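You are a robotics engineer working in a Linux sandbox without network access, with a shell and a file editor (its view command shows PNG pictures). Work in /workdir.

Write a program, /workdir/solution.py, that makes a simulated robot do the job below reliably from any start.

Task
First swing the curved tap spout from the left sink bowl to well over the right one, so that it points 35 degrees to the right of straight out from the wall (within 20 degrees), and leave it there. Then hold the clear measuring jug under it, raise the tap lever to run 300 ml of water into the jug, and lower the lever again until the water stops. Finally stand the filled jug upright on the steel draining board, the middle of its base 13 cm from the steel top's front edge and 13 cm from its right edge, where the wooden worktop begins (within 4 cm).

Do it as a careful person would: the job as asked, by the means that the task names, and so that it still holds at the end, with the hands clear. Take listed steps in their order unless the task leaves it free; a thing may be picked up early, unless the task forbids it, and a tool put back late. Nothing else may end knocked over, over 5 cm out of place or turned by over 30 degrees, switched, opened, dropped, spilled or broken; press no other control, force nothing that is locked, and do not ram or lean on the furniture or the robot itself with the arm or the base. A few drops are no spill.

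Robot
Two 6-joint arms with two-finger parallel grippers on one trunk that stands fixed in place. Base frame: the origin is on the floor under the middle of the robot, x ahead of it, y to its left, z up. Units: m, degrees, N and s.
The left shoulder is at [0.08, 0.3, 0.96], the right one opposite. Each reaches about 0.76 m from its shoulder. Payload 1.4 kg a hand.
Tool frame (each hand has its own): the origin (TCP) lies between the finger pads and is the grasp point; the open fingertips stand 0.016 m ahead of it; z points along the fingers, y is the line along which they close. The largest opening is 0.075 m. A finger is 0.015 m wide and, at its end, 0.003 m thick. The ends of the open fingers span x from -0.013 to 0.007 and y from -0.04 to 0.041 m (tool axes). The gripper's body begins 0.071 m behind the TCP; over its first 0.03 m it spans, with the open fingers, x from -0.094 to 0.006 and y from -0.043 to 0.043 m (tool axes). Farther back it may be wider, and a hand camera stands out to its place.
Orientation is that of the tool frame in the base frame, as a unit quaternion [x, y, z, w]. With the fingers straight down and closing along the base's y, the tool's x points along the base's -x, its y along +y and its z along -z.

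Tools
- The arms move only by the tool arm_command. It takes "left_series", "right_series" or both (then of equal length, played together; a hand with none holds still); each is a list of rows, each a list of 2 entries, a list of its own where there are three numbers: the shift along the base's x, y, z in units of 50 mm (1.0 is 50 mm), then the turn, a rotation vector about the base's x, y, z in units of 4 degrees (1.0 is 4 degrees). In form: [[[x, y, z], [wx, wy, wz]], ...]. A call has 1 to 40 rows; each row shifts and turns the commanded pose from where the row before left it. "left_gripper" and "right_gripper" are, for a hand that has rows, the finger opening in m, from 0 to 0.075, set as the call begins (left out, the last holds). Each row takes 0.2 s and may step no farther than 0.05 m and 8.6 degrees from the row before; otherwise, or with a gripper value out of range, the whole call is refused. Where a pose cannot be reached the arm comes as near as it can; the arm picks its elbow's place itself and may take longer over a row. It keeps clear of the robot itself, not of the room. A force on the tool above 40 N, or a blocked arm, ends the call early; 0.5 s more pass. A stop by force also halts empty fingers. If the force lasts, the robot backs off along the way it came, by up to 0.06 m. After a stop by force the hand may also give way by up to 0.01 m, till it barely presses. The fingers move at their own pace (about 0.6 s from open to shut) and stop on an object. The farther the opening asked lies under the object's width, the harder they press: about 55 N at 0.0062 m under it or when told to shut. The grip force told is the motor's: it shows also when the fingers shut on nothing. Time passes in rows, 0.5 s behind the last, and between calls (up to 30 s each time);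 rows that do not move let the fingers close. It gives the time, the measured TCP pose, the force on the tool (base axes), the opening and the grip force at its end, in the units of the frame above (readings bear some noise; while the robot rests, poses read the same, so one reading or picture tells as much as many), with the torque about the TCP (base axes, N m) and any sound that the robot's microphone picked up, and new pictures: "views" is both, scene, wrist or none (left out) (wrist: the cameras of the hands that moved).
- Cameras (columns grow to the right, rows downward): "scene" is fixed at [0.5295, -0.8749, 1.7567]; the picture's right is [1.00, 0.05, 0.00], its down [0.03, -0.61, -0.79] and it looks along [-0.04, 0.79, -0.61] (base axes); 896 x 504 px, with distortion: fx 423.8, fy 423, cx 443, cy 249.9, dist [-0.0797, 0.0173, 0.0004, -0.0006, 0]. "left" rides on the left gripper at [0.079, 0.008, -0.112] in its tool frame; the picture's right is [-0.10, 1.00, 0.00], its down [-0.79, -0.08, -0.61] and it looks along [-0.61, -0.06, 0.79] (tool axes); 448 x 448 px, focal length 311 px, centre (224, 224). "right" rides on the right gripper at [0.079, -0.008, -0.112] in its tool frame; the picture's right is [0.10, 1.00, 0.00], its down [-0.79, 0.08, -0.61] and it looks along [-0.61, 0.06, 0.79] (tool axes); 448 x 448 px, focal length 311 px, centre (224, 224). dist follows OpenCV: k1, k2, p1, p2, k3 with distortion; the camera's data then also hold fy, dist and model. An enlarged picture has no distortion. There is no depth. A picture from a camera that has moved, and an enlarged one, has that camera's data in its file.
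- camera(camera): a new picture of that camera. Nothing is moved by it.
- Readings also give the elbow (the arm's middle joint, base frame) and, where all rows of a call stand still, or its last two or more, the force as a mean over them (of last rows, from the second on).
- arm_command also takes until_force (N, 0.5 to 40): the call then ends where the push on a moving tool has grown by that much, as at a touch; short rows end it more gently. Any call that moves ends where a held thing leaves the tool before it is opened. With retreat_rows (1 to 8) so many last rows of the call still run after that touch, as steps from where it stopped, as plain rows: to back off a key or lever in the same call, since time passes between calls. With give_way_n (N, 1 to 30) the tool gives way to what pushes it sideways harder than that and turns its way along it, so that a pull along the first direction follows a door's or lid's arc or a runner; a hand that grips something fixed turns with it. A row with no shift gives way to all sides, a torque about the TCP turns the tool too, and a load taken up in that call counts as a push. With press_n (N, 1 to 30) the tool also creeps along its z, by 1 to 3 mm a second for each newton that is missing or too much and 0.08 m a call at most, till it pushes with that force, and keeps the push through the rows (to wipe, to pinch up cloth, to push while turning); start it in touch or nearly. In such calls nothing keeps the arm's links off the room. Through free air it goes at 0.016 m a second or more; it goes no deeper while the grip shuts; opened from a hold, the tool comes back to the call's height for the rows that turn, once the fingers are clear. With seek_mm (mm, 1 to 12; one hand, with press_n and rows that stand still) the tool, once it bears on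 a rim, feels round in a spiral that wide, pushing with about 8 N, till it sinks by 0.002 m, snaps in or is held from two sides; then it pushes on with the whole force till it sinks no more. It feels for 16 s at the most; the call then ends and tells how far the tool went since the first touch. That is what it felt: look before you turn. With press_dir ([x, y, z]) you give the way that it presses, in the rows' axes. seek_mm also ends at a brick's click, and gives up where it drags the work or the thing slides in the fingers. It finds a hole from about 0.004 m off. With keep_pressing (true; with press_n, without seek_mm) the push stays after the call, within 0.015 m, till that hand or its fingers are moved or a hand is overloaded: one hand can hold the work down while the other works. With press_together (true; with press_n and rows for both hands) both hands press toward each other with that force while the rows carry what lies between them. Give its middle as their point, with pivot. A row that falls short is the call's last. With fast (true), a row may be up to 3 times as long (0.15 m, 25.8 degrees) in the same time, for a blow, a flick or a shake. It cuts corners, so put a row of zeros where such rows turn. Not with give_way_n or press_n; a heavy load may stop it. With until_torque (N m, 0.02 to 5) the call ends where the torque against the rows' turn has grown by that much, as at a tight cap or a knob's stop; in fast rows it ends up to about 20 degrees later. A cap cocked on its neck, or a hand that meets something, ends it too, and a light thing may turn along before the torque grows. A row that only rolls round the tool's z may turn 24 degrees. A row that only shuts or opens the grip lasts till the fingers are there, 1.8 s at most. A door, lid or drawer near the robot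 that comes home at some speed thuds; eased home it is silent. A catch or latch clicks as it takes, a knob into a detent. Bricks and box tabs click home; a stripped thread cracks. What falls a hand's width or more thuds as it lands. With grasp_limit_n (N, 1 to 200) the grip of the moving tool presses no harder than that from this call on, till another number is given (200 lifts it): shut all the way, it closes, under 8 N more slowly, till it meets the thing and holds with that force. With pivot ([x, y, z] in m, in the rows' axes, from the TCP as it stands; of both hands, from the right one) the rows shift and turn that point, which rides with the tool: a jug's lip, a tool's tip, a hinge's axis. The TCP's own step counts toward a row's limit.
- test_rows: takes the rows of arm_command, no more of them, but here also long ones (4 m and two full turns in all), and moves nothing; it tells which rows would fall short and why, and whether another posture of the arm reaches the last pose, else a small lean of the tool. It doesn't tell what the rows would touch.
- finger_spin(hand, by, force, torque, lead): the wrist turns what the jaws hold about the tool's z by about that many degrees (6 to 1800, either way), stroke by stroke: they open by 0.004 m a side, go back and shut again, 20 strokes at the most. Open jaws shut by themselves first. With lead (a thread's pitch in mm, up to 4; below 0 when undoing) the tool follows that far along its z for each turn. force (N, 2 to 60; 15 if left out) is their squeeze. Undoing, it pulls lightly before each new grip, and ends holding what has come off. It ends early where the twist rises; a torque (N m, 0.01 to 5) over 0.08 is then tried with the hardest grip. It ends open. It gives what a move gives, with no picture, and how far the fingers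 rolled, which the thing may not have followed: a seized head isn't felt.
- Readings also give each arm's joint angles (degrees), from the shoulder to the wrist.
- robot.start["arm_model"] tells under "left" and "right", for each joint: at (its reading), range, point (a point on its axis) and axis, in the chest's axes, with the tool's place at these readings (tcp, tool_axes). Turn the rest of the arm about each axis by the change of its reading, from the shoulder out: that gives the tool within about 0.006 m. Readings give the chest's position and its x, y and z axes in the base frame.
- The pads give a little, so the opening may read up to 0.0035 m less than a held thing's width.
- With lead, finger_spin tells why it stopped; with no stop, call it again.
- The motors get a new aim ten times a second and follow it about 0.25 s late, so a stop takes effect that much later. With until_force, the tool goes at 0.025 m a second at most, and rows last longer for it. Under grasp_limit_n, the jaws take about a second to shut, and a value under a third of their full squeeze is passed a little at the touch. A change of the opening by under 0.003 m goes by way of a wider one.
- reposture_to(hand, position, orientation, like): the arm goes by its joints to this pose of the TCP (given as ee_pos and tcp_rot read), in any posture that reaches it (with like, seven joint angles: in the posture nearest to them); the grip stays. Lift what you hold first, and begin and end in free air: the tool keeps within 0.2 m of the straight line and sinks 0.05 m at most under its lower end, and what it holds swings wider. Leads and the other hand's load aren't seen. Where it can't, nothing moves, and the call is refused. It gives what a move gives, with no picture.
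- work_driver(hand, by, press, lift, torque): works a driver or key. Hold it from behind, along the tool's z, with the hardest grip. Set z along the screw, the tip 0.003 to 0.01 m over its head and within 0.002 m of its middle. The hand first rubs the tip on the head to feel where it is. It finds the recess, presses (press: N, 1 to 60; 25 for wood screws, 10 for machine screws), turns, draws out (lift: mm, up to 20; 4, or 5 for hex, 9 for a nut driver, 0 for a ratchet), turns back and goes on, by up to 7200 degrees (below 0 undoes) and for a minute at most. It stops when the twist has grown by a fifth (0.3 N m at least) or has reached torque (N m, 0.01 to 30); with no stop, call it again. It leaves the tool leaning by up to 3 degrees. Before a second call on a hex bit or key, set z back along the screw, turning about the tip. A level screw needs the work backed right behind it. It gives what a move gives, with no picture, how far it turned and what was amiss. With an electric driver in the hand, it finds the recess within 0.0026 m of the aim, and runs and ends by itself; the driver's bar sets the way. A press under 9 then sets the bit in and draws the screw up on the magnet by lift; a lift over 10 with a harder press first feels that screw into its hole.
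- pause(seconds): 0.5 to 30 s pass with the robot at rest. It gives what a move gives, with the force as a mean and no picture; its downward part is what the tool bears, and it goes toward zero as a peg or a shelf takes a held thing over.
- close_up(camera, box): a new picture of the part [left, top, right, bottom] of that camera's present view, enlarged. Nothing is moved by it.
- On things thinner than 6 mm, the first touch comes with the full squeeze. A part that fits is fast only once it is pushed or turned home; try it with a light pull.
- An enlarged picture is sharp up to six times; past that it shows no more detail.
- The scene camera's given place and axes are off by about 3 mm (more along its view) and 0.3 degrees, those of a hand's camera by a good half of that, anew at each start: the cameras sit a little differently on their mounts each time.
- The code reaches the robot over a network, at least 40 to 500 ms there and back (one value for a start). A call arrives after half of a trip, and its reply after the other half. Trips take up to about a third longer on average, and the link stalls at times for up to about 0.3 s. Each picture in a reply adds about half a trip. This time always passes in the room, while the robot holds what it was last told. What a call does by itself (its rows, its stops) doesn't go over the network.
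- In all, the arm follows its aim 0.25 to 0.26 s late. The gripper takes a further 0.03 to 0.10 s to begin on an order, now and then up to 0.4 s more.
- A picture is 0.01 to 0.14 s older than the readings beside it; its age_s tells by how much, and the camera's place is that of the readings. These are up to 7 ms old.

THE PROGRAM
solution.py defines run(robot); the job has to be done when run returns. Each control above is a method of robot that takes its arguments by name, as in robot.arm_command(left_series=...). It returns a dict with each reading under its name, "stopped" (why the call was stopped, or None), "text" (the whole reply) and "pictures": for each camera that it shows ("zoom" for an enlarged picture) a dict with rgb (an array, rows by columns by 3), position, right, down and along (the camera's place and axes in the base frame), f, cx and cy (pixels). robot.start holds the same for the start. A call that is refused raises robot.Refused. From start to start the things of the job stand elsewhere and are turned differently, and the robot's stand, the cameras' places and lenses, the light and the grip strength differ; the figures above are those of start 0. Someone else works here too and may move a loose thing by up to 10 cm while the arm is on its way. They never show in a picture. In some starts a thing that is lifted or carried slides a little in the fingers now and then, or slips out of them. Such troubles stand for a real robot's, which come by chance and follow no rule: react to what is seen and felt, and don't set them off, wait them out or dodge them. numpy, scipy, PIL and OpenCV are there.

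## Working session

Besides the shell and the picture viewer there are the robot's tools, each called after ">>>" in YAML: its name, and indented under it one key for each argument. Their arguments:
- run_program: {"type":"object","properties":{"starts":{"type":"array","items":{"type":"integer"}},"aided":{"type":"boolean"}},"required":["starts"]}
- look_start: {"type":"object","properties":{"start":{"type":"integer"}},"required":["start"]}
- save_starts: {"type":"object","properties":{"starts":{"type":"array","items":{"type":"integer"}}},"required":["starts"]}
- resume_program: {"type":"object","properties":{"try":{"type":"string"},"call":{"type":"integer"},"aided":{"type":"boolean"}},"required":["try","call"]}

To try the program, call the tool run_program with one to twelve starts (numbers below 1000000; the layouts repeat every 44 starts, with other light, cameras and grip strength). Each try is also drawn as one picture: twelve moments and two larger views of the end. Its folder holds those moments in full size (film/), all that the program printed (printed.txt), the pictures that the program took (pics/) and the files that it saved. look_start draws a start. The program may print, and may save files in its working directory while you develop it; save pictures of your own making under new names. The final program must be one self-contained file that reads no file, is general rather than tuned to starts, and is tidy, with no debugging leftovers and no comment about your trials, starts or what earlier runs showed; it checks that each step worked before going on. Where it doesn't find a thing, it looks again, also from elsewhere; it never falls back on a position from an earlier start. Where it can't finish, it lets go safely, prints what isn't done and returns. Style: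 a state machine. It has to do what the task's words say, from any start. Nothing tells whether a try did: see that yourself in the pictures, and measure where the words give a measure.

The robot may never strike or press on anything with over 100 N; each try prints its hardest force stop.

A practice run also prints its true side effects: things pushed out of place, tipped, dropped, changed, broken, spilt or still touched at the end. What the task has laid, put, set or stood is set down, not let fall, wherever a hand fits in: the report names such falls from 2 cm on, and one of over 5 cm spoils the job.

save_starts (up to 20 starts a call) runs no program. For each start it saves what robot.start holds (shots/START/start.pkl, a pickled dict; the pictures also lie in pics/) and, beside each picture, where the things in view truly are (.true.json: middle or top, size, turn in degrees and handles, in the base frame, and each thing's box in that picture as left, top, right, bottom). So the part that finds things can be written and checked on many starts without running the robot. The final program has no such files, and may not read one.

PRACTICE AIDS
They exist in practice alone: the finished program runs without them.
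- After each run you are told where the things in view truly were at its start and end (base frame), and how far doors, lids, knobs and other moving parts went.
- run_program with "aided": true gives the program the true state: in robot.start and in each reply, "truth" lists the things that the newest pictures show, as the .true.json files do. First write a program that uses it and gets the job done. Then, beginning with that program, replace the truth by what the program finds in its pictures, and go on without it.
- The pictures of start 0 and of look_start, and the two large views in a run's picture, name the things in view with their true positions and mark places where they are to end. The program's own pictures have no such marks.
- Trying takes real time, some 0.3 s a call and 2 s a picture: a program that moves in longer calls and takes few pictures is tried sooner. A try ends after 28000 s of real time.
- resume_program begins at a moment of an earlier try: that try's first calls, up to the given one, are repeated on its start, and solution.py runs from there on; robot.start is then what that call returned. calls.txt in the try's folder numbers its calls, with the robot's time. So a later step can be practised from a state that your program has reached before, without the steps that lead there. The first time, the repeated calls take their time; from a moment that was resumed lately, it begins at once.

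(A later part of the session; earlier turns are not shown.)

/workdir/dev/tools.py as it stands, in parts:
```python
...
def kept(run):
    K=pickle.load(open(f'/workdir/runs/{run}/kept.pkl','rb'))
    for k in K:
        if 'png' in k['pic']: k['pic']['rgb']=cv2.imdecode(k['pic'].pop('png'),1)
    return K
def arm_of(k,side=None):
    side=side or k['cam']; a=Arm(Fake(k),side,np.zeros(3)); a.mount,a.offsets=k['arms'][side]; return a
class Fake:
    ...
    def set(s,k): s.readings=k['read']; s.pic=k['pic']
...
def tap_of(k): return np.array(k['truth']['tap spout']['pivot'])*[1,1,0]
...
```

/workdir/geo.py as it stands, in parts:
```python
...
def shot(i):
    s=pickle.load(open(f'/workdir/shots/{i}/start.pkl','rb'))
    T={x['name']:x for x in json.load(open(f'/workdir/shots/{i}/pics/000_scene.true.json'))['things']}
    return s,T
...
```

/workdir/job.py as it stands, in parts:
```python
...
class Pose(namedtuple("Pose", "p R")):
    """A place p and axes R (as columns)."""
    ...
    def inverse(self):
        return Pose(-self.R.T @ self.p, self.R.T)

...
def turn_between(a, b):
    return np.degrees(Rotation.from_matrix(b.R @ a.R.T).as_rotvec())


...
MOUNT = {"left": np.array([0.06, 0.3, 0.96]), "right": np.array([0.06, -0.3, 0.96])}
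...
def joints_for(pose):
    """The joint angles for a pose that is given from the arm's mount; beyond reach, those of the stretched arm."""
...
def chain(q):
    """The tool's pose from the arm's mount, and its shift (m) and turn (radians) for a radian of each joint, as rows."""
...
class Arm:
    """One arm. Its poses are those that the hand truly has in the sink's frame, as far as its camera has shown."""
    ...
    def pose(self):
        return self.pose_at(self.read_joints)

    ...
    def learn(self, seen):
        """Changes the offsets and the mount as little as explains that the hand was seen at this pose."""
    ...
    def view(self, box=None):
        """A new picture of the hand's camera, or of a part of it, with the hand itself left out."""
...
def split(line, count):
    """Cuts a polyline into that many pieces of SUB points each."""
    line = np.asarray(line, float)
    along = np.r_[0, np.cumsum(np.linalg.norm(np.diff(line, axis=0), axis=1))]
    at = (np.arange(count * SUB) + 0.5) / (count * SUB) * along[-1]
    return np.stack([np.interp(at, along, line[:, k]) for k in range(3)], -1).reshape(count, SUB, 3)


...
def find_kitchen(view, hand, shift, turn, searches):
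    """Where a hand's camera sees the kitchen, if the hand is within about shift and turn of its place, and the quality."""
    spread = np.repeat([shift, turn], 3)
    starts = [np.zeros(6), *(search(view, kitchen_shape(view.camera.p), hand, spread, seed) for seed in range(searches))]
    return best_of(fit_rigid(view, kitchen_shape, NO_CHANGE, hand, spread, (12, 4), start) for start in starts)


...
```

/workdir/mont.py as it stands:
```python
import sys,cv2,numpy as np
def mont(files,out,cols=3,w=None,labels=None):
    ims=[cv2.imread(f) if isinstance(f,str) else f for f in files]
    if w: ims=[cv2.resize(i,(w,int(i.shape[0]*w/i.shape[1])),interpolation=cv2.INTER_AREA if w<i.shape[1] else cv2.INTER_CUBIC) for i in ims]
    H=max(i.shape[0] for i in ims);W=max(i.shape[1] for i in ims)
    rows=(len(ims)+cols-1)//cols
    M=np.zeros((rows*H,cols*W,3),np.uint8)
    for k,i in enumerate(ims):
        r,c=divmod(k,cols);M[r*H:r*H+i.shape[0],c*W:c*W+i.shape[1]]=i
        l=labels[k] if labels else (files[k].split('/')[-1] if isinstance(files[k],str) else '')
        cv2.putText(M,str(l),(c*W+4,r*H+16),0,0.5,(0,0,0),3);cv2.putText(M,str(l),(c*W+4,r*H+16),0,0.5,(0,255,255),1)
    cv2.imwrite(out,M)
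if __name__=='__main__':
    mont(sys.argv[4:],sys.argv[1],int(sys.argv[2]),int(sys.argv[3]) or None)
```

View /workdir/v/b.png

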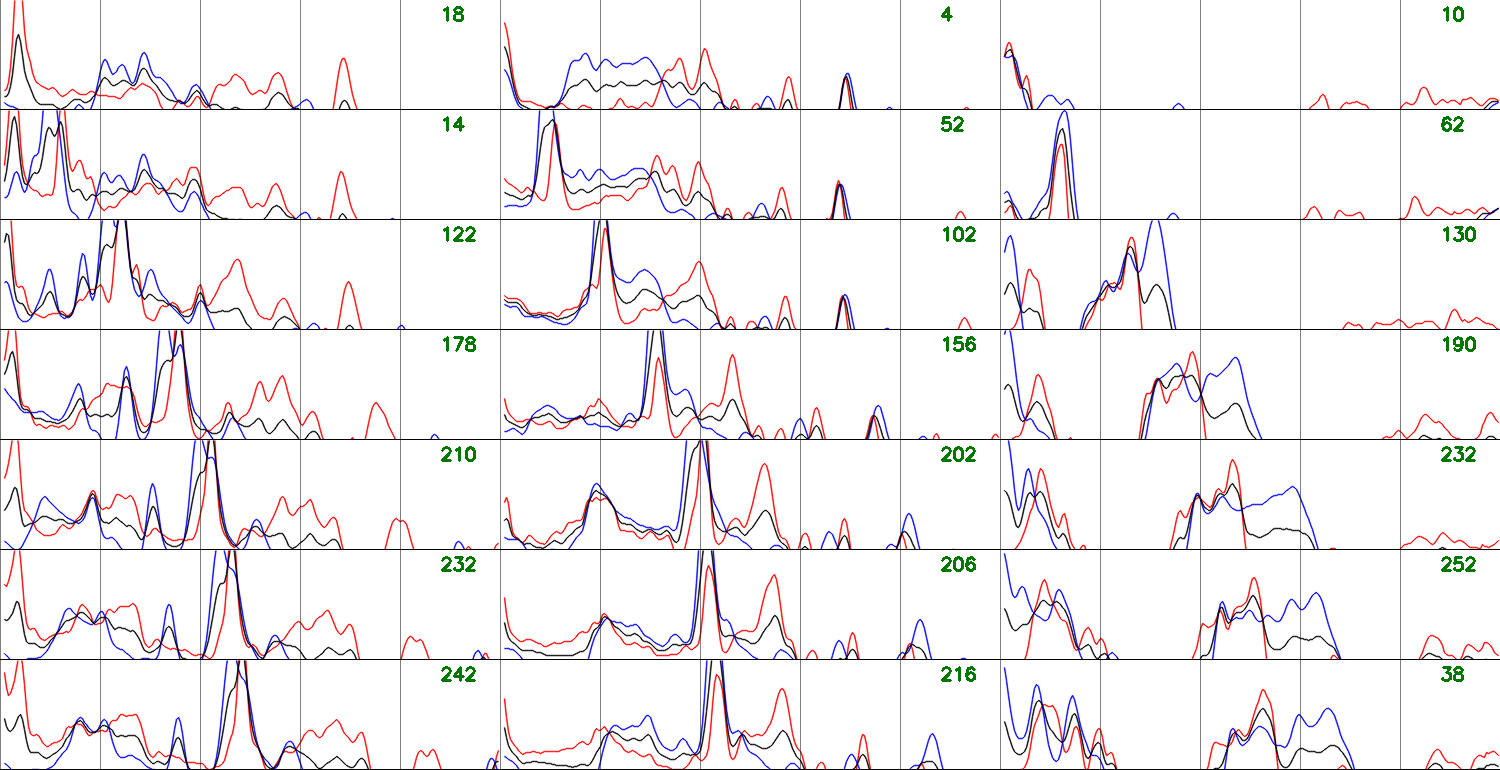

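View /workdir/v/a.png

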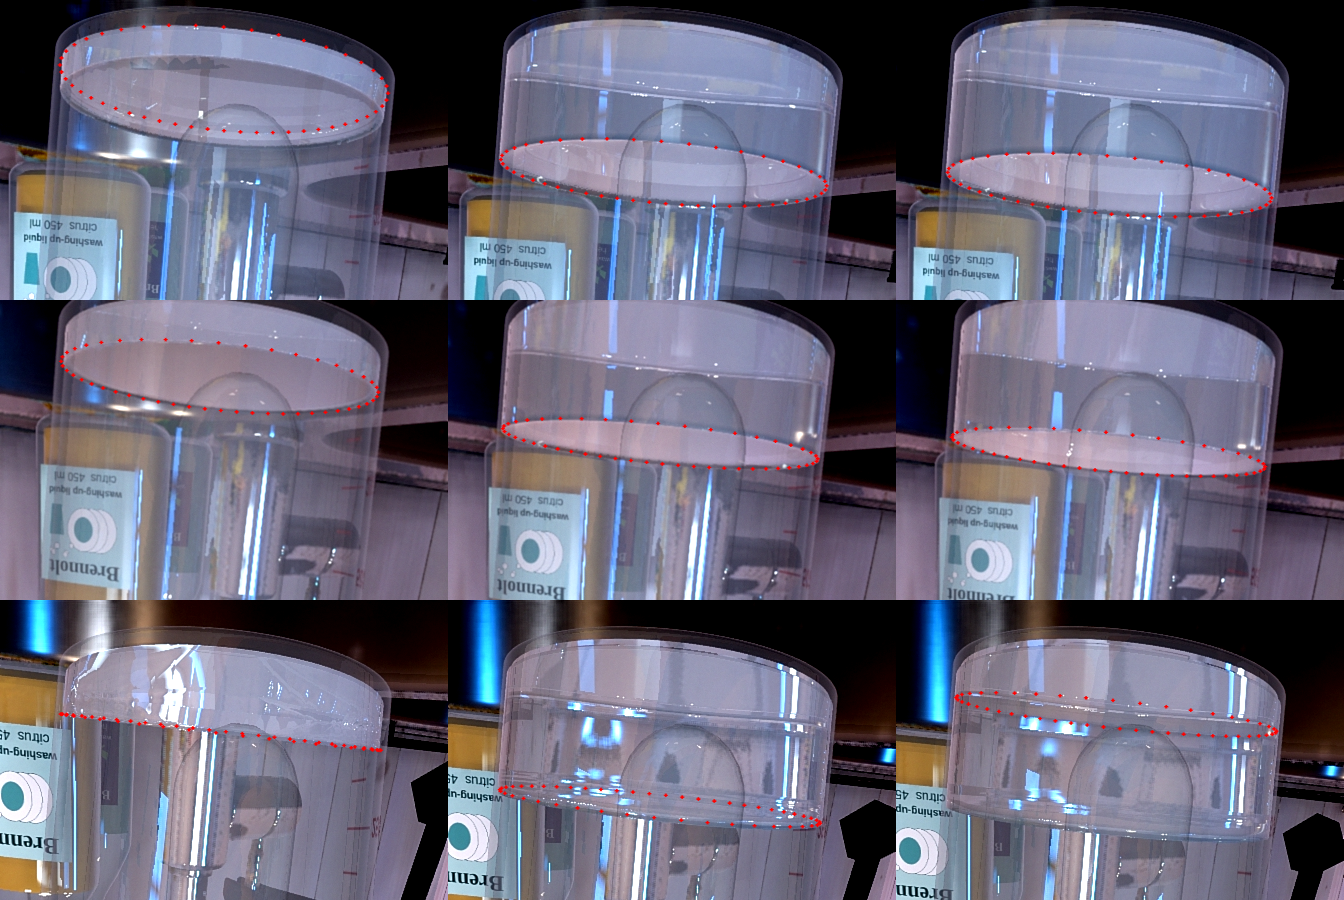

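```bash
cd /workdir && cat > t28.py <<'EOF'
import sys; sys.path.insert(0,'dev')
from tools import *
from geo import shot
def sight(args):
    run,side=args; K=kept(run); s,T=shot(int(run.split('start')[1])); o=tap_of(K[0]) if 'tap spout' in K[0]['truth'] else np.array(T['tap spout']['pivot'])*[1,1,0]
    q0=joints_for(Pose(np.array(s[side+'_ee_pos'])-MOUNT[side],Rotation.from_quat(s[side+'_tcp_rot']).as_matrix()))
    out=[]; a=None
    for k,k2 in zip(K,K[1:]+K[-1:]):
        if run<'016':
            if k['tag'][0]!=side[0].upper() or not k['tag'][1].isdigit(): continue
            first=a is None
            if first: F=Fake(k); a=Arm(F,side,o)
            F.set(k); v=a.view(); M,q=find_kitchen(v,a.pose.p,0.015,3.5 if first else 2,3); S=M.inverse()@a.pose
            if q>0.16: a.learn(S)
        else:
            if k['cam']!=side or 'look/' not in k['tag'] or (run=='016_start1' and k['n']>60): continue
            a=arm_of(k); a.mount,a.offsets=k2['arms'][side]; v=a.view(); M,q=find_kitchen(v,a.pose.p,0.008,1.5,2); S=M.inverse()@a.pose
        out.append(dict(q=a.read_joints,S=S,ql=q,tag=k['tag'],load=0 if k.get('held') is None else 1.8+k['volume']/100))
    return run,side,q0,MOUNT[side]-o,out
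if __name__=='__main__':
    runs=[f'016_start{i}' for i in(1,7,10,15)]+[f'015_start{i}' for i in(1,3,7,8,11,15,22,28)]
    with Pool(2) as p: R=p.map(sight,[(r,s) for r in runs for s in('left','right')],1)
    pickle.dump(R,open('dev/k28.pkl','wb'))
    for r in R: print(r[0],r[1],[round(o['ql'],2) for o in r[4]])
EOF
ls shots | tr '\n' ' '; time python3 t28.py
```

```text
0 1 10 11 12 13 14 15 16 17 18 19 2 20 21 22 23 24 25 26 27 28 29 3 30 31 32 33 34 35 36 37 38 39 4 40 41 42 43 44 45 46 47 48 49 5 50 51 52 53 54 55 56 57 58 59 6 7 8 9 016_start1 left [np.float64(0.28), np.float64(0.37), np.float64(0.36), np.float64(0.35), np.float64(0.34), np.float64(0.29), np.float64(0.1)]
016_start1 right [np.float64(0.27), np.float64(0.25), np.float64(0.3), np.float64(0.23), np.float64(0.31), np.float64(0.33), np.float64(0.32), np.float64(0.19), np.float64(0.19)]
016_start7 left [np.float64(0.19), np.float64(0.3), np.float64(0.32), np.float64(0.3), np.float64(0.3), np.float64(0.27), np.float64(0.25)]
016_start7 right [np.float64(0.25), np.float64(0.33), np.float64(0.27), np.float64(0.31), np.float64(0.21), np.float64(0.22), np.float64(0.22), np.float64(0.2), np.float64(0.2), np.float64(0.21), np.float64(0.18), np.float64(0.22), np.float64(0.22)]
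016_start10 left [np.float64(0.24), np.float64(0.35), np.float64(0.37), np.float64(0.37), np.float64(0.35), np.float64(0.29), np.float64(0.28)]
016_start10 right [np.float64(0.23), np.float64(0.31), np.float64(0.28), np.float64(0.32), np.float64(0.3), np.float64(0.31), np.float64(0.26), np.float64(0.28), np.float64(0.28), np.float64(0.2), np.float64(0.21), np.float64(0.21), np.float64(0.19), np.float64(0.23), np.float64(0.23)]
016_start15 left [np.float64(0.25), np.float64(0.36), np.float64(0.31), np.float64(0.34), np.float64(0.33), np.float64(0.31), np.float64(0.26)]
016_start15 right [np.float64(0.27), np.float64(0.32), np.float64(0.22), np.float64(0.26), np.float64(0.22), np.float64(0.19), np.float64(0.18), np.float64(0.16), np.float64(0.19), np.float64(0.21), np.float64(0.17), np.float64(0.17), np.float64(0.29), np.float64(0.3)]
015_start1 left [np.float64(0.23), np.float64(0.41), np.float64(0.38), np.float64(0.31), np.float64(0.38), np.float64(0.34), np.float64(0.27)]
015_start1 right [np.float64(0.2), np.float64(0.25), np.float64(0.25), np.float64(0.23), np.float64(0.24)]
015_start3 left [np.float64(0.2), np.float64(0.33), np.float64(0.31), np.float64(0.25), np.float64(0.28), np.float64(0.3), np.float64(0.24)]
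015_start3 right [np.float64(0.23), np.float64(0.25), np.float64(0.22), np.float64(0.23), np.float64(0.25)]
015_start7 left [np.float64(0.21), np.float64(0.32), np.float64(0.3), np.float64(0.23), np.float64(0.28), np.float64(0.28), np.float64(0.23)]
015_start7 right [np.float64(0.2), np.float64(0.25), np.float64(0.24), np.float64(0.22), np.float64(0.22)]
015_start8 left [np.float64(0.22), np.float64(0.33), np.float64(0.33), np.float64(0.25), np.float64(0.28), np.float64(0.3), np.float64(0.24)]
015_start8 right [np.float64(0.21), np.float64(0.25), np.float64(0.24), np.float64(0.22), np.float64(0.22)]
015_start11 left [np.float64(0.22), np.float64(0.35), np.float64(0.35), np.float64(0.27), np.float64(0.31), np.float64(0.31), np.float64(0.26)]
015_start11 right [np.float64(0.22), np.float64(0.28), np.float64(0.26), np.float64(0.24), np.float64(0.25)]
015_start15 left [np.float64(0.22), np.float64(0.36), np.float64(0.34), np.float64(0.25), np.float64(0.34), np.float64(0.29), np.float64(0.26)]
015_start15 right [np.float64(0.22), np.float64(0.24), np.float64(0.25), np.float64(0.25), np.float64(0.27)]
015_start22 left [np.float64(0.24), np.float64(0.41), np.float64(0.37), np.float64(0.29), np.float64(0.34), np.float64(0.34), np.float64(0.28)]
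015_start22 right [np.float64(0.21), np.float64(0.25), np.float64(0.24), np.float64(0.23), np.float64(0.22)]
015_start28 left [np.float64(0.24), np.float64(0.36), np.float64(0.35), np.float64(0.28), np.float64(0.32), np.float64(0.33), np.float64(0.26)]
015_start28 right [np.float64(0.26), np.float64(0.28), np.float64(0.25), np.float64(0.24), np.float64(0.27)]
real	9m24.008s
user	17m29.527s
sys	0m27.913s
```

```bash
cd /workdir && cat > t29.py <<'EOF'
import sys; sys.path.insert(0,'dev')
from tools import *
from scipy.optimize import minimize
R=pickle.load(open('dev/k28.pkl','rb'))
def kf(par,show=False):
    sa,sw,sm,da,dw,dm,rp,rr,L=par; errs=[]; nll=0
    for run,side,q0,m,obs in R:
        J=chain(q0)[1][:,:3]; C=np.c_[np.eye(6),-J]*np.radians([sa]*3+[sw]*3)[:,None]; P=C.T@C+np.diag([0]*6+[sm*1e-3]*3)**2; x=np.zeros(9); ql=q0
        for n,o in enumerate(obs):
            if o['ql']<0.17: continue
            P=P+np.diag(np.r_[np.radians([da]*3+[dw]*3),[dm*1e-3]*3]**2); x0=x.copy(); S=o['S']
            far=S.R@[-0.3,0,1.0]*L; A=np.eye(6); A[:3,3:]=-np.cross(np.eye(3),far).T
            Rm=A@np.diag(np.r_[[rp*1e-3]*3,np.radians([rr]*3)]**2)@A.T
            for it in range(2):
                T,M=chain(o['q']+np.degrees(x[:6])); H=np.r_[M,np.eye(6)[:3]].T
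                miss=np.r_[S.p-T.p-m-x[6:],np.radians(turn_between(T,S))]
                if it==0: pre=miss
                Sg=H@P@H.T+Rm; K=P@H.T@np.linalg.inv(Sg); inn=miss+H@(x-x0); x=x0+K@inn
            d2=inn@np.linalg.solve(Sg,inn); nll+=0.5*np.linalg.slogdet(Sg)[1]+7*np.log1p(d2/8)
            P=P-K@H@P; T=chain(o['q']+np.degrees(x[:6]))[0]; post=S.p-T.p-m-x[6:]
            if n: errs.append(np.r_[np.linalg.norm(pre[:3])*1000,np.degrees(np.linalg.norm(pre[3:])),np.linalg.norm(post)*1000,d2])
            if show and n and (errs[-1][0]>9 or d2>25): print(run,side,n,o['tag'][:20],round(o['ql'],2),(pre[:3]*1000).round(),np.degrees(pre[3:]).round(1),'post',(post*1000).round(),round(d2))
        if show: print('   ',run,side,np.degrees(x[:6]).round(1),(x[6:]*1000).round())
    e=np.array(errs); return nll,np.percentile(e,[50,90,100],axis=0).round(1).T.tolist()
p0=np.array([.7,3.3,6,.25,.25,2.5,2,.25,.15]); print(kf(p0))
r=minimize(lambda z:kf(p0*np.exp(z))[0],np.zeros(9),method='Powell',options=dict(maxfev=350,xtol=.05,ftol=1e-4)); p=p0*np.exp(r.x); print(p.round(2)); print(kf(p,True))
EOF
time python3 t29.py
```

```text
(np.float64(-4790.64805530985), [[3.1, 6.0, 29.0], [0.4, 0.9, 5.7], [1.0, 1.8, 5.1], [1.3, 5.3, 105.3]])
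[0.27 2.05 3.6  0.06 0.15 0.72 1.01 0.16 0.29]
    016_start1 left [ 0.  -0.  -0.1 -7.9 -0.6 -3.8] [-36.   4.   3.]
016_start1 right 7 hold_under_spout/loo 0.19 [ 4. -5. -3.] [-0.8  0.8 -0.3] post [ 2. -2.  1.] 34
    016_start1 right [-0.1  0.1 -0.2  0.4  0.5 -1.2] [-2. -1. -2.]
016_start7 left 5 grip_lever/look/view 0.27 [-0.  4.  3.] [ 0.4  1.1 -0.4] post [-0.  2.  4.] 28
    016_start7 left [ 0.3 -0.2 -0.1  2.1 -1.1 -2. ] [ 3.  1. -1.]
016_start7 right 7 hold_under_spout/loo 0.2 [-3. -5.  0.] [-1.6  0.6  0.4] post [-1. -1.  2.] 49
016_start7 right 11 stand_jug/look_at_he 0.22 [ 2. -3.  4.] [ 0.4 -0.8 -0.1] post [ 1. -0. -0.] 32
    016_start7 right [-1.   0.3 -0.2  2.4  2.6 -1.6] [ 7.  1. -1.]
    016_start10 left [-0.1  0.3  0.   0.2  0.2  1.8] [-0. -2.  2.]
016_start10 right 2 turn_jug/jug_in_plac 0.28 [ 0. -6. -2.] [ 1.  -0.5  0.4] post [-1. -3.  0.] 29
016_start10 right 9 hold_under_spout/loo 0.2 [-2. -2.  0.] [-1.2  0.4 -0.1] post [-1. -0.  2.] 29
016_start10 right 13 stand_jug/look_at_he 0.23 [ 1. -7. -9.] [ 0.2 -1.9  1.2] post [-2. -5. -6.] 103
    016_start10 right [ 0.2 -0.2 -0.1  1.4  0.1 -4. ] [ 5. -3. -6.]
    016_start15 left [ 0.5  0.1 -0.2 -0.1 -2.9 -2.4] [-4.  8. -1.]
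016_start15 right 8 hold_under_spout/loo 0.19 [-2. -5. -8.] [-1.6  0.   0.3] post [-1. -2. -0.] 54
016_start15 right 12 stand_jug/look_at_he 0.29 [9. 2. 4.] [ 0.5 -1.4  0.5] post [ 3.  0. -1.] 75
016_start15 right 13 let_go/jug_in_place/ 0.3 [ 6. -2. -3.] [ 0.3 -1.1 -0. ] post [ 2. -1. -3.] 39
    016_start15 right [ 0.4  0.  -0.5 -4.4 -1.6 -1.6] [-17.   2.  -0.]
015_start1 left 1 L2 0.41 [ 21.   4. -22.] [-2.7  5.   0.1] post [ 1. -3. -3.] 593
015_start1 left 2 L3 0.38 [ 0. -1. -9.] [-0.   0.6  0.6] post [ 0. -1. -3.] 32
    015_start1 left [ 0.5 -0.8  0.1 -7.6 -1.1 -4.2] [-31.   0.  -2.]
    015_start1 right [-0.1  0.2 -0.1  0.   0.5 -1.2] [-3. -2.  0.]
    015_start3 left [-0.2 -0.   0.3 -0.   0.8  0.8] [-3. -1.  3.]
    015_start3 right [-0.   0.1  0.  -4.2 -0.7  1.5] [-19.   2.   4.]
    015_start7 left [ 0.4 -0.2  0.   1.3 -0.8 -2.2] [ 1.  2. -1.]
    015_start7 right [-0.3  0.2  0.1  1.9  1.2 -1.7] [4. 1. 0.]
    015_start8 left [ 0.3 -0.1  0.2  0.9 -0.7  1.4] [ 3. -2. -1.]
    015_start8 right [-0.1  0.1  0.   3.9 -0.3  1.2] [11.  1. -3.]
    015_start11 left [-0.1 -0.2  0.   1.8  0.7  0.7] [ 4. -2.  0.]
    015_start11 right [-0.2  0.2  0.1  1.9  0.4 -3.2] [4. 1. 1.]
    015_start15 left [ 0.9 -0.2  0.1 -0.5 -3.5 -3. ] [-3.  7.  3.]
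    015_start15 right [-0.1 -0.1 -0.  -3.9 -1.2 -1.6] [-21.   7.  -1.]
    015_start22 left [-0.4 -0.2  0.1  3.1  2.3 -2.7] [13. -4. -2.]
    015_start22 right [-0.3  0.4 -0.   2.1  0.1  0.9] [4. 1. 3.]
    015_start28 left [ 0.4 -0.1 -0.1 -0.2 -1.5 -1.7] [-7.  2. -1.]
    015_start28 right [ 0.2 -0.1  0.2 -3.6 -1.8 -0.1] [-19.   1.   4.]
(np.float64(-5041.056442283366), [[2.9, 5.9, 30.6], [0.4, 0.9, 5.7], [1.5, 2.7, 8.4], [5.4, 18.2, 593.1]])
real	2m23.332s
user	2m21.740s
sys	0m0.170s
```

```bash
cd /workdir && sed -n '/grip_lever/,$p' runs/016_start1/log.txt | cut -c1-330 | head -30; python3 - <<'EOF'
import sys; sys.path.insert(0,'dev')
from tools import *
K=kept('016_start1')
for k in K:
    if 'lever' in k['tag'] or 'fill' in k['tag']: print(k['n'],k['tag'][:20],k['read']['left_joint angles'],k['read']['right_joint angles'])
from geo import shot
s,T=shot(1); print([(j.get('range'),j.get('at')) for j in s['arm_model']['left']['joints']] if 'joints' in s['arm_model']['left'] else s['arm_model']['left'])
EOF
```

```text
#49 t=128.9 grip_lever/swing l at=[-0.237  0.03   1.099] err=[-4 -2 -5] rot=[-0.2  0.7 -0.3] F=[-3.0, -1.2, -1.3] gap=0.0501  
#50 t=130.8 grip_lever/glide l at=[-0.157  0.04   1.059] err=[-4 -1 -2] rot=[-0.   0.6 -0.3] F=[-6.9, 0.2, 0.9] gap=0.0501  
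#51 grip_lever/look/view camera TRUE jug [-0.118 -0.11 ] yaw -141.0 tilt 3 foot 0.885 spout 41.4 lever 0.0 mixer knob 0.0
     > look left 0.35 [ -9.  -0. -19.] [-0.   0.6  0.1]
#52 t=133.5 grip_lever/glide l at=[-0.068  0.052  1.032] err=[-3  1  4] rot=[ 0.  -0.4 -0.3] F=[-8.0, -0.5, 1.3] gap=0.0501  
#53 grip_lever/look/view camera TRUE jug [-0.118 -0.11 ] yaw -141.0 tilt 3 foot 0.885 spout 41.4 lever 0.0 mixer knob 0.0
     > look left 0.3 [ -7.  -1. -12.] [-0.1  0.2  0.1]
#54 t=137.1 grip_lever/glide l at=[0.006 0.061 0.986] err=[ -3   2 -30] rot=[-0.5  3.8 -0.2] F=[8.8, 0.7, -1.7] gap=0.0501 stopped in row 9 (left hand): the arm was blocked; the commanded pose is now the measured one {'stopped in row 9 (left hand)': 'the arm was blocked; the commanded pose is now the measured one'}
#55 t=139.0 grip_lever/settle l at=[0.008 0.061 0.991] err=[ -1   1 -25] rot=[-0.3  2.6 -0.2] F=[5.4, 0.7, -2.3] gap=0.0501 stopped in row 3 (left hand): the arm was blocked; the commanded pose is now the measured one {'stopped in row 3 (left hand)': 'the arm was blocked; the commanded pose is now the measured one'}
#56 t=140.8 grip_lever/settle l at=[0.003 0.06  1.066] err=[ 2  2 50] rot=[ 0.7 -5.4 -0.2] F=[1.8, 0.2, 1.5] gap=0.0501 stopped in row 3 (left hand): the arm was blocked; the commanded pose is now the measured one {'stopped in row 3 (left hand)': 'the arm was blocked; the commanded pose is now the measured one'}
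#57 t=142.9 grip_lever/set_grip l at=[0.002 0.06  1.08 ] err=[ 1  0 14] rot=[ 0.4 -2.3 -0. ] F=[6.8, 0.6, 0.1] gap=0.0 stopped in row 3 (left hand): the arm was blocked; the commanded pose is now the measured one {'stopped in row 3 (left hand)': 'the arm was blocked; the commanded pose is now the measured one'}
#58 t=145.1 leave_lever/set_grip l at=[0.003 0.061 1.075] err=[-1  0 -6] rot=[-0.1  1.1 -0. ] F=[-0.3, -0.2, 0.2] gap=0.05 stopped in row 3 (left hand): the arm was blocked; the commanded pose is now the measured one {'stopped in row 3 (left hand)': 'the arm was blocked; the commanded pose is now the measured one'}
#59 t=148.3 leave_lever/glide l at=[-0.072  0.063  1.131] err=[  4  13 104] rot=[  4.8 -16.1   1.2] F=[-9.9, -1.4, -1.4] gap=0.05 stopped in row 10 (left hand): the arm was blocked (hand on something outside); the commanded pose is now the measured one {'stopped in row 10 (left hand)': 'the arm was blocked (hand on something out
#60 leave_lever/look/view camera TRUE jug [-0.144 -0.132] yaw -141.0 tilt 10 foot 0.813 spout 41.4 lever 0.0 mixer knob 0.0
     > look left 0.12 [0. 0. 0.] [0. 0. 0.]
#61 t=154.1 leave_lever/glide l at=[-0.233  0.034  1.056] err=[ -3   1 -48] rot=[-1.2  6.2  0.3] F=[-5.0, -0.3, -4.0] gap=0.05 stopped in row 10 (left hand): the arm was blocked; the commanded pose is now the measured one {'stopped in row 10 (left hand)': 'the arm was blocked; the commanded pose is now the measured one'}
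#62 t=157.4 leave_lever/swing l at=[-0.411  0.031  1.155] err=[ 8  0 13] rot=[ 0.1 -2.   0.2] F=[2.0, 0.0, 0.6] gap=0.05  
#63 t=160.5 grip_lever/swing l at=[-0.231  0.035  1.125] err=[ 4  3 21] rot=[ 0.6 -2.1 -0.1] F=[-1.7, 0.5, 0.6] gap=0.05  
#64 t=162.4 grip_lever/glide l at=[-0.153  0.043  1.076] err=[ 2  2 14] rot=[ 0.6 -1.1 -0.2] F=[-7.0, -0.3, -0.4] gap=0.05  
#65 grip_lever/look/view camera TRUE jug [-0.149 -0.136] yaw -141.0 tilt 12 foot 0.8 spout 41.4 lever 0.0 mixer knob 0.0
     > look left 0.34 [9. 2. 8.] [ 0.1 -0.6  0.1]
#66 t=164.8 grip_lever/glide l at=[-0.063  0.054  1.045] err=[ 3  3 16] rot=[ 0.3 -1.6 -0.1] F=[-9.2, -0.7, 0.0] gap=0.05  
#67 grip_lever/look/view camera TRUE jug [-0.149 -0.136] yaw -141.0 tilt 12 foot 0.8 spout 41.4 lever 0.0 mixer knob 0.0
     > look left 0.32 [-8. -2. -8.] [-0.   0.3  0.1]
#68 t=168.3 grip_lever/glide l at=[0.008 0.061 0.994] err=[  0   2 -22] rot=[-0.2  2.4  0. ] F=[1.9, -0.4, -3.0] gap=0.05 stopped in row 9 (left hand): the arm was blocked; the commanded pose is now the measured one {'left hand out of reach, approached as far as the arm can': 'row 9 (row 9: the arm is stretched; short by 0.003 m
#69 t=170.1 grip_lever/settle l at=[0.008 0.061 0.993] err=[ -1   2 -23] rot=[-0.2  2.7  0.1] F=[1.5, 1.0, -1.9] gap=0.05 stopped in row 3 (left hand): the arm was blocked; the commanded pose is now the measured one {'stopped in row 3 (left hand)': 'the arm was blocked; the commanded pose is now the measured one'}
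#70 t=172.0 grip_lever/settle l at=[0.005 0.06  1.018] err=[0 1 2] rot=[0.  0.2 0. ] F=[4.5, 0.4, 1.5] gap=0.05 stopped in row 3 (left hand): the arm was blocked; the commanded pose is now the measured one {'stopped in row 3 (left hand)': 'the arm was blocked; the commanded pose is now the measured one'}
#71 t=174.0 grip_lever/set_grip l at=[0.004 0.061 1.046] err=[ 2  1 28] rot=[ 0.4 -3.6  0. ] F=[7.2, 1.1, -0.3] gap=0.0 stopped in row 3 (left hand): the arm was blocked; the commanded pose is now the measured one {'stopped in row 3 (left hand)': 'the arm was blocked; the commanded pose is now the measured one'}
#72 t=175.7 leave_lever/set_grip l at=[0.    0.06  1.058] err=[-2  0 12] rot=[ 0.2 -1.1 -0.1] F=[-9.6, -0.1, -1.1] gap=0.0503  
#73 t=178.9 leave_lever/glide l at=[-0.071  0.063  1.09 ] err=[ 0 13 62] rot=[ 3.7 -8.5  0.9] F=[-10.4, -1.1, -1.2] gap=0.0503 stopped in row 9 (left hand): the arm was blocked; the commanded pose is now the measured one {'stopped in row 9 (left hand)': 'the arm was blocked; the commanded pose is now the measured one'}
51 grip_lever/look/view [-6.1, 26.2, 0.0, 102.5, -27.6, 91.0, -4.1] [40.7, 69.7, 0.0, 25.8, 11.9, 91.7, 1.6]
53 grip_lever/look/view [-6.2, 47.7, 0.0, 72.7, -21.0, 90.7, -4.2] [40.7, 69.7, 0.0, 25.8, 11.9, 91.7, 1.6]
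60 leave_lever/look/vie [-6.7, 45.5, 0.0, 66.8, -29.3, 91.8, -7.1] [40.7, 69.8, 0.0, 26.7, 24.0, 91.7, 1.5]
65 grip_lever/look/view [-6.2, 27.4, 0.0, 91.8, -20.6, 90.8, -4.6] [40.6, 69.9, 0.0, 26.9, 25.9, 91.7, 1.5]
67 grip_lever/look/view [-6.1, 47.5, 0.0, 69.6, -18.4, 90.8, -4.3] [40.6, 69.9, 0.0, 26.9, 25.9, 91.7, 1.5]
74 leave_lever/look/vie [-6.9, 45.9, 0.0, 67.7, -22.5, 91.3, -6.8] [40.6, 69.9, 0.0, 27.5, 31.9, 91.6, 1.5]
79 grip_lever/look/view [-6.3, 28.3, 0.0, 93.3, -19.1, 90.5, -3.8] [40.7, 69.9, 0.0, 27.5, 31.8, 91.6, 1.4]
81 grip_lever/look/view [-6.1, 48.4, 0.0, 70.7, -16.5, 90.6, -3.5] [40.6, 69.9, 0.0, 27.5, 31.8, 91.6, 1.4]
87 leave_lever/look/vie [-5.8, 45.3, 0.0, 68.1, -20.5, 91.2, -3.8] [40.7, 69.9, 0.0, 28.0, 31.3, 91.6, 1.4]
92 grip_lever/look/view [-6.4, 32.0, 0.0, 86.3, -15.0, 90.7, -4.5] [40.7, 69.9, 0.0, 28.1, 31.2, 91.6, 1.4]
94 grip_lever/look/view [-6.2, 49.3, 0.0, 68.4, -14.1, 90.8, -4.5] [40.7, 69.9, 0.0, 28.1, 31.2, 91.6, 1.4]
99 leave_lever/look/vie [-6.1, 50.6, 0.0, 66.9, -15.2, 90.9, -4.3] [40.7, 69.9, 0.0, 28.4, 30.9, 91.6, 1.4]
104 grip_lever/look/view [-6.3, 32.2, 0.0, 86.2, -15.6, 90.8, -4.0] [40.7, 69.9, 0.0, 28.5, 30.8, 91.6, 1.4]
106 grip_lever/look/view [-6.2, 49.4, 0.0, 69.8, -15.5, 90.8, -4.0] [40.7, 69.9, 0.0, 28.5, 30.8, 91.6, 1.4]
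{'at': [0.27, 4.97, 0.0, 86.89, 88.31, 89.55, -0.33], 'range': [[-148.0, 173.0], [-88.0, 118.0], [0.0, 0.0], [2.0, 175.0], [-88.0, 88.0], [2.0, 178.0], [-118.0, 118.0]], 'point': [[0.06, 0.3, -0.0409], [0.08, 0.2999, 0.0], [0.08, 0.2999, 0.0], [0.1029, 0.2998, 0.263], [0.3497, 0.2986, 0.315], [0.389, 0.2984, 0.2409], [0.3494, 0.2983, 0.2057]], 'axis': [[0.0, 0.0, -1.0], [0.0048, 1.0, 0.0], [0.0, 0.0, 0.0], [0.0048, 1.0, 0.0], [0.0048, 1.0, 0.0], [1.0, -0.0048, -0.003], [0.003, 0.0078, 1.0]], 'slides': [False, False, False, False, False, False, False], 'tcp': [0.305, 0.2978, 0.0749], 'tool_axes': [[-0.9999, 0.0106, 0.003], [0.0105, 0.9999, -0.0078], [-0.003, -0.0078, -1.0]]}
```

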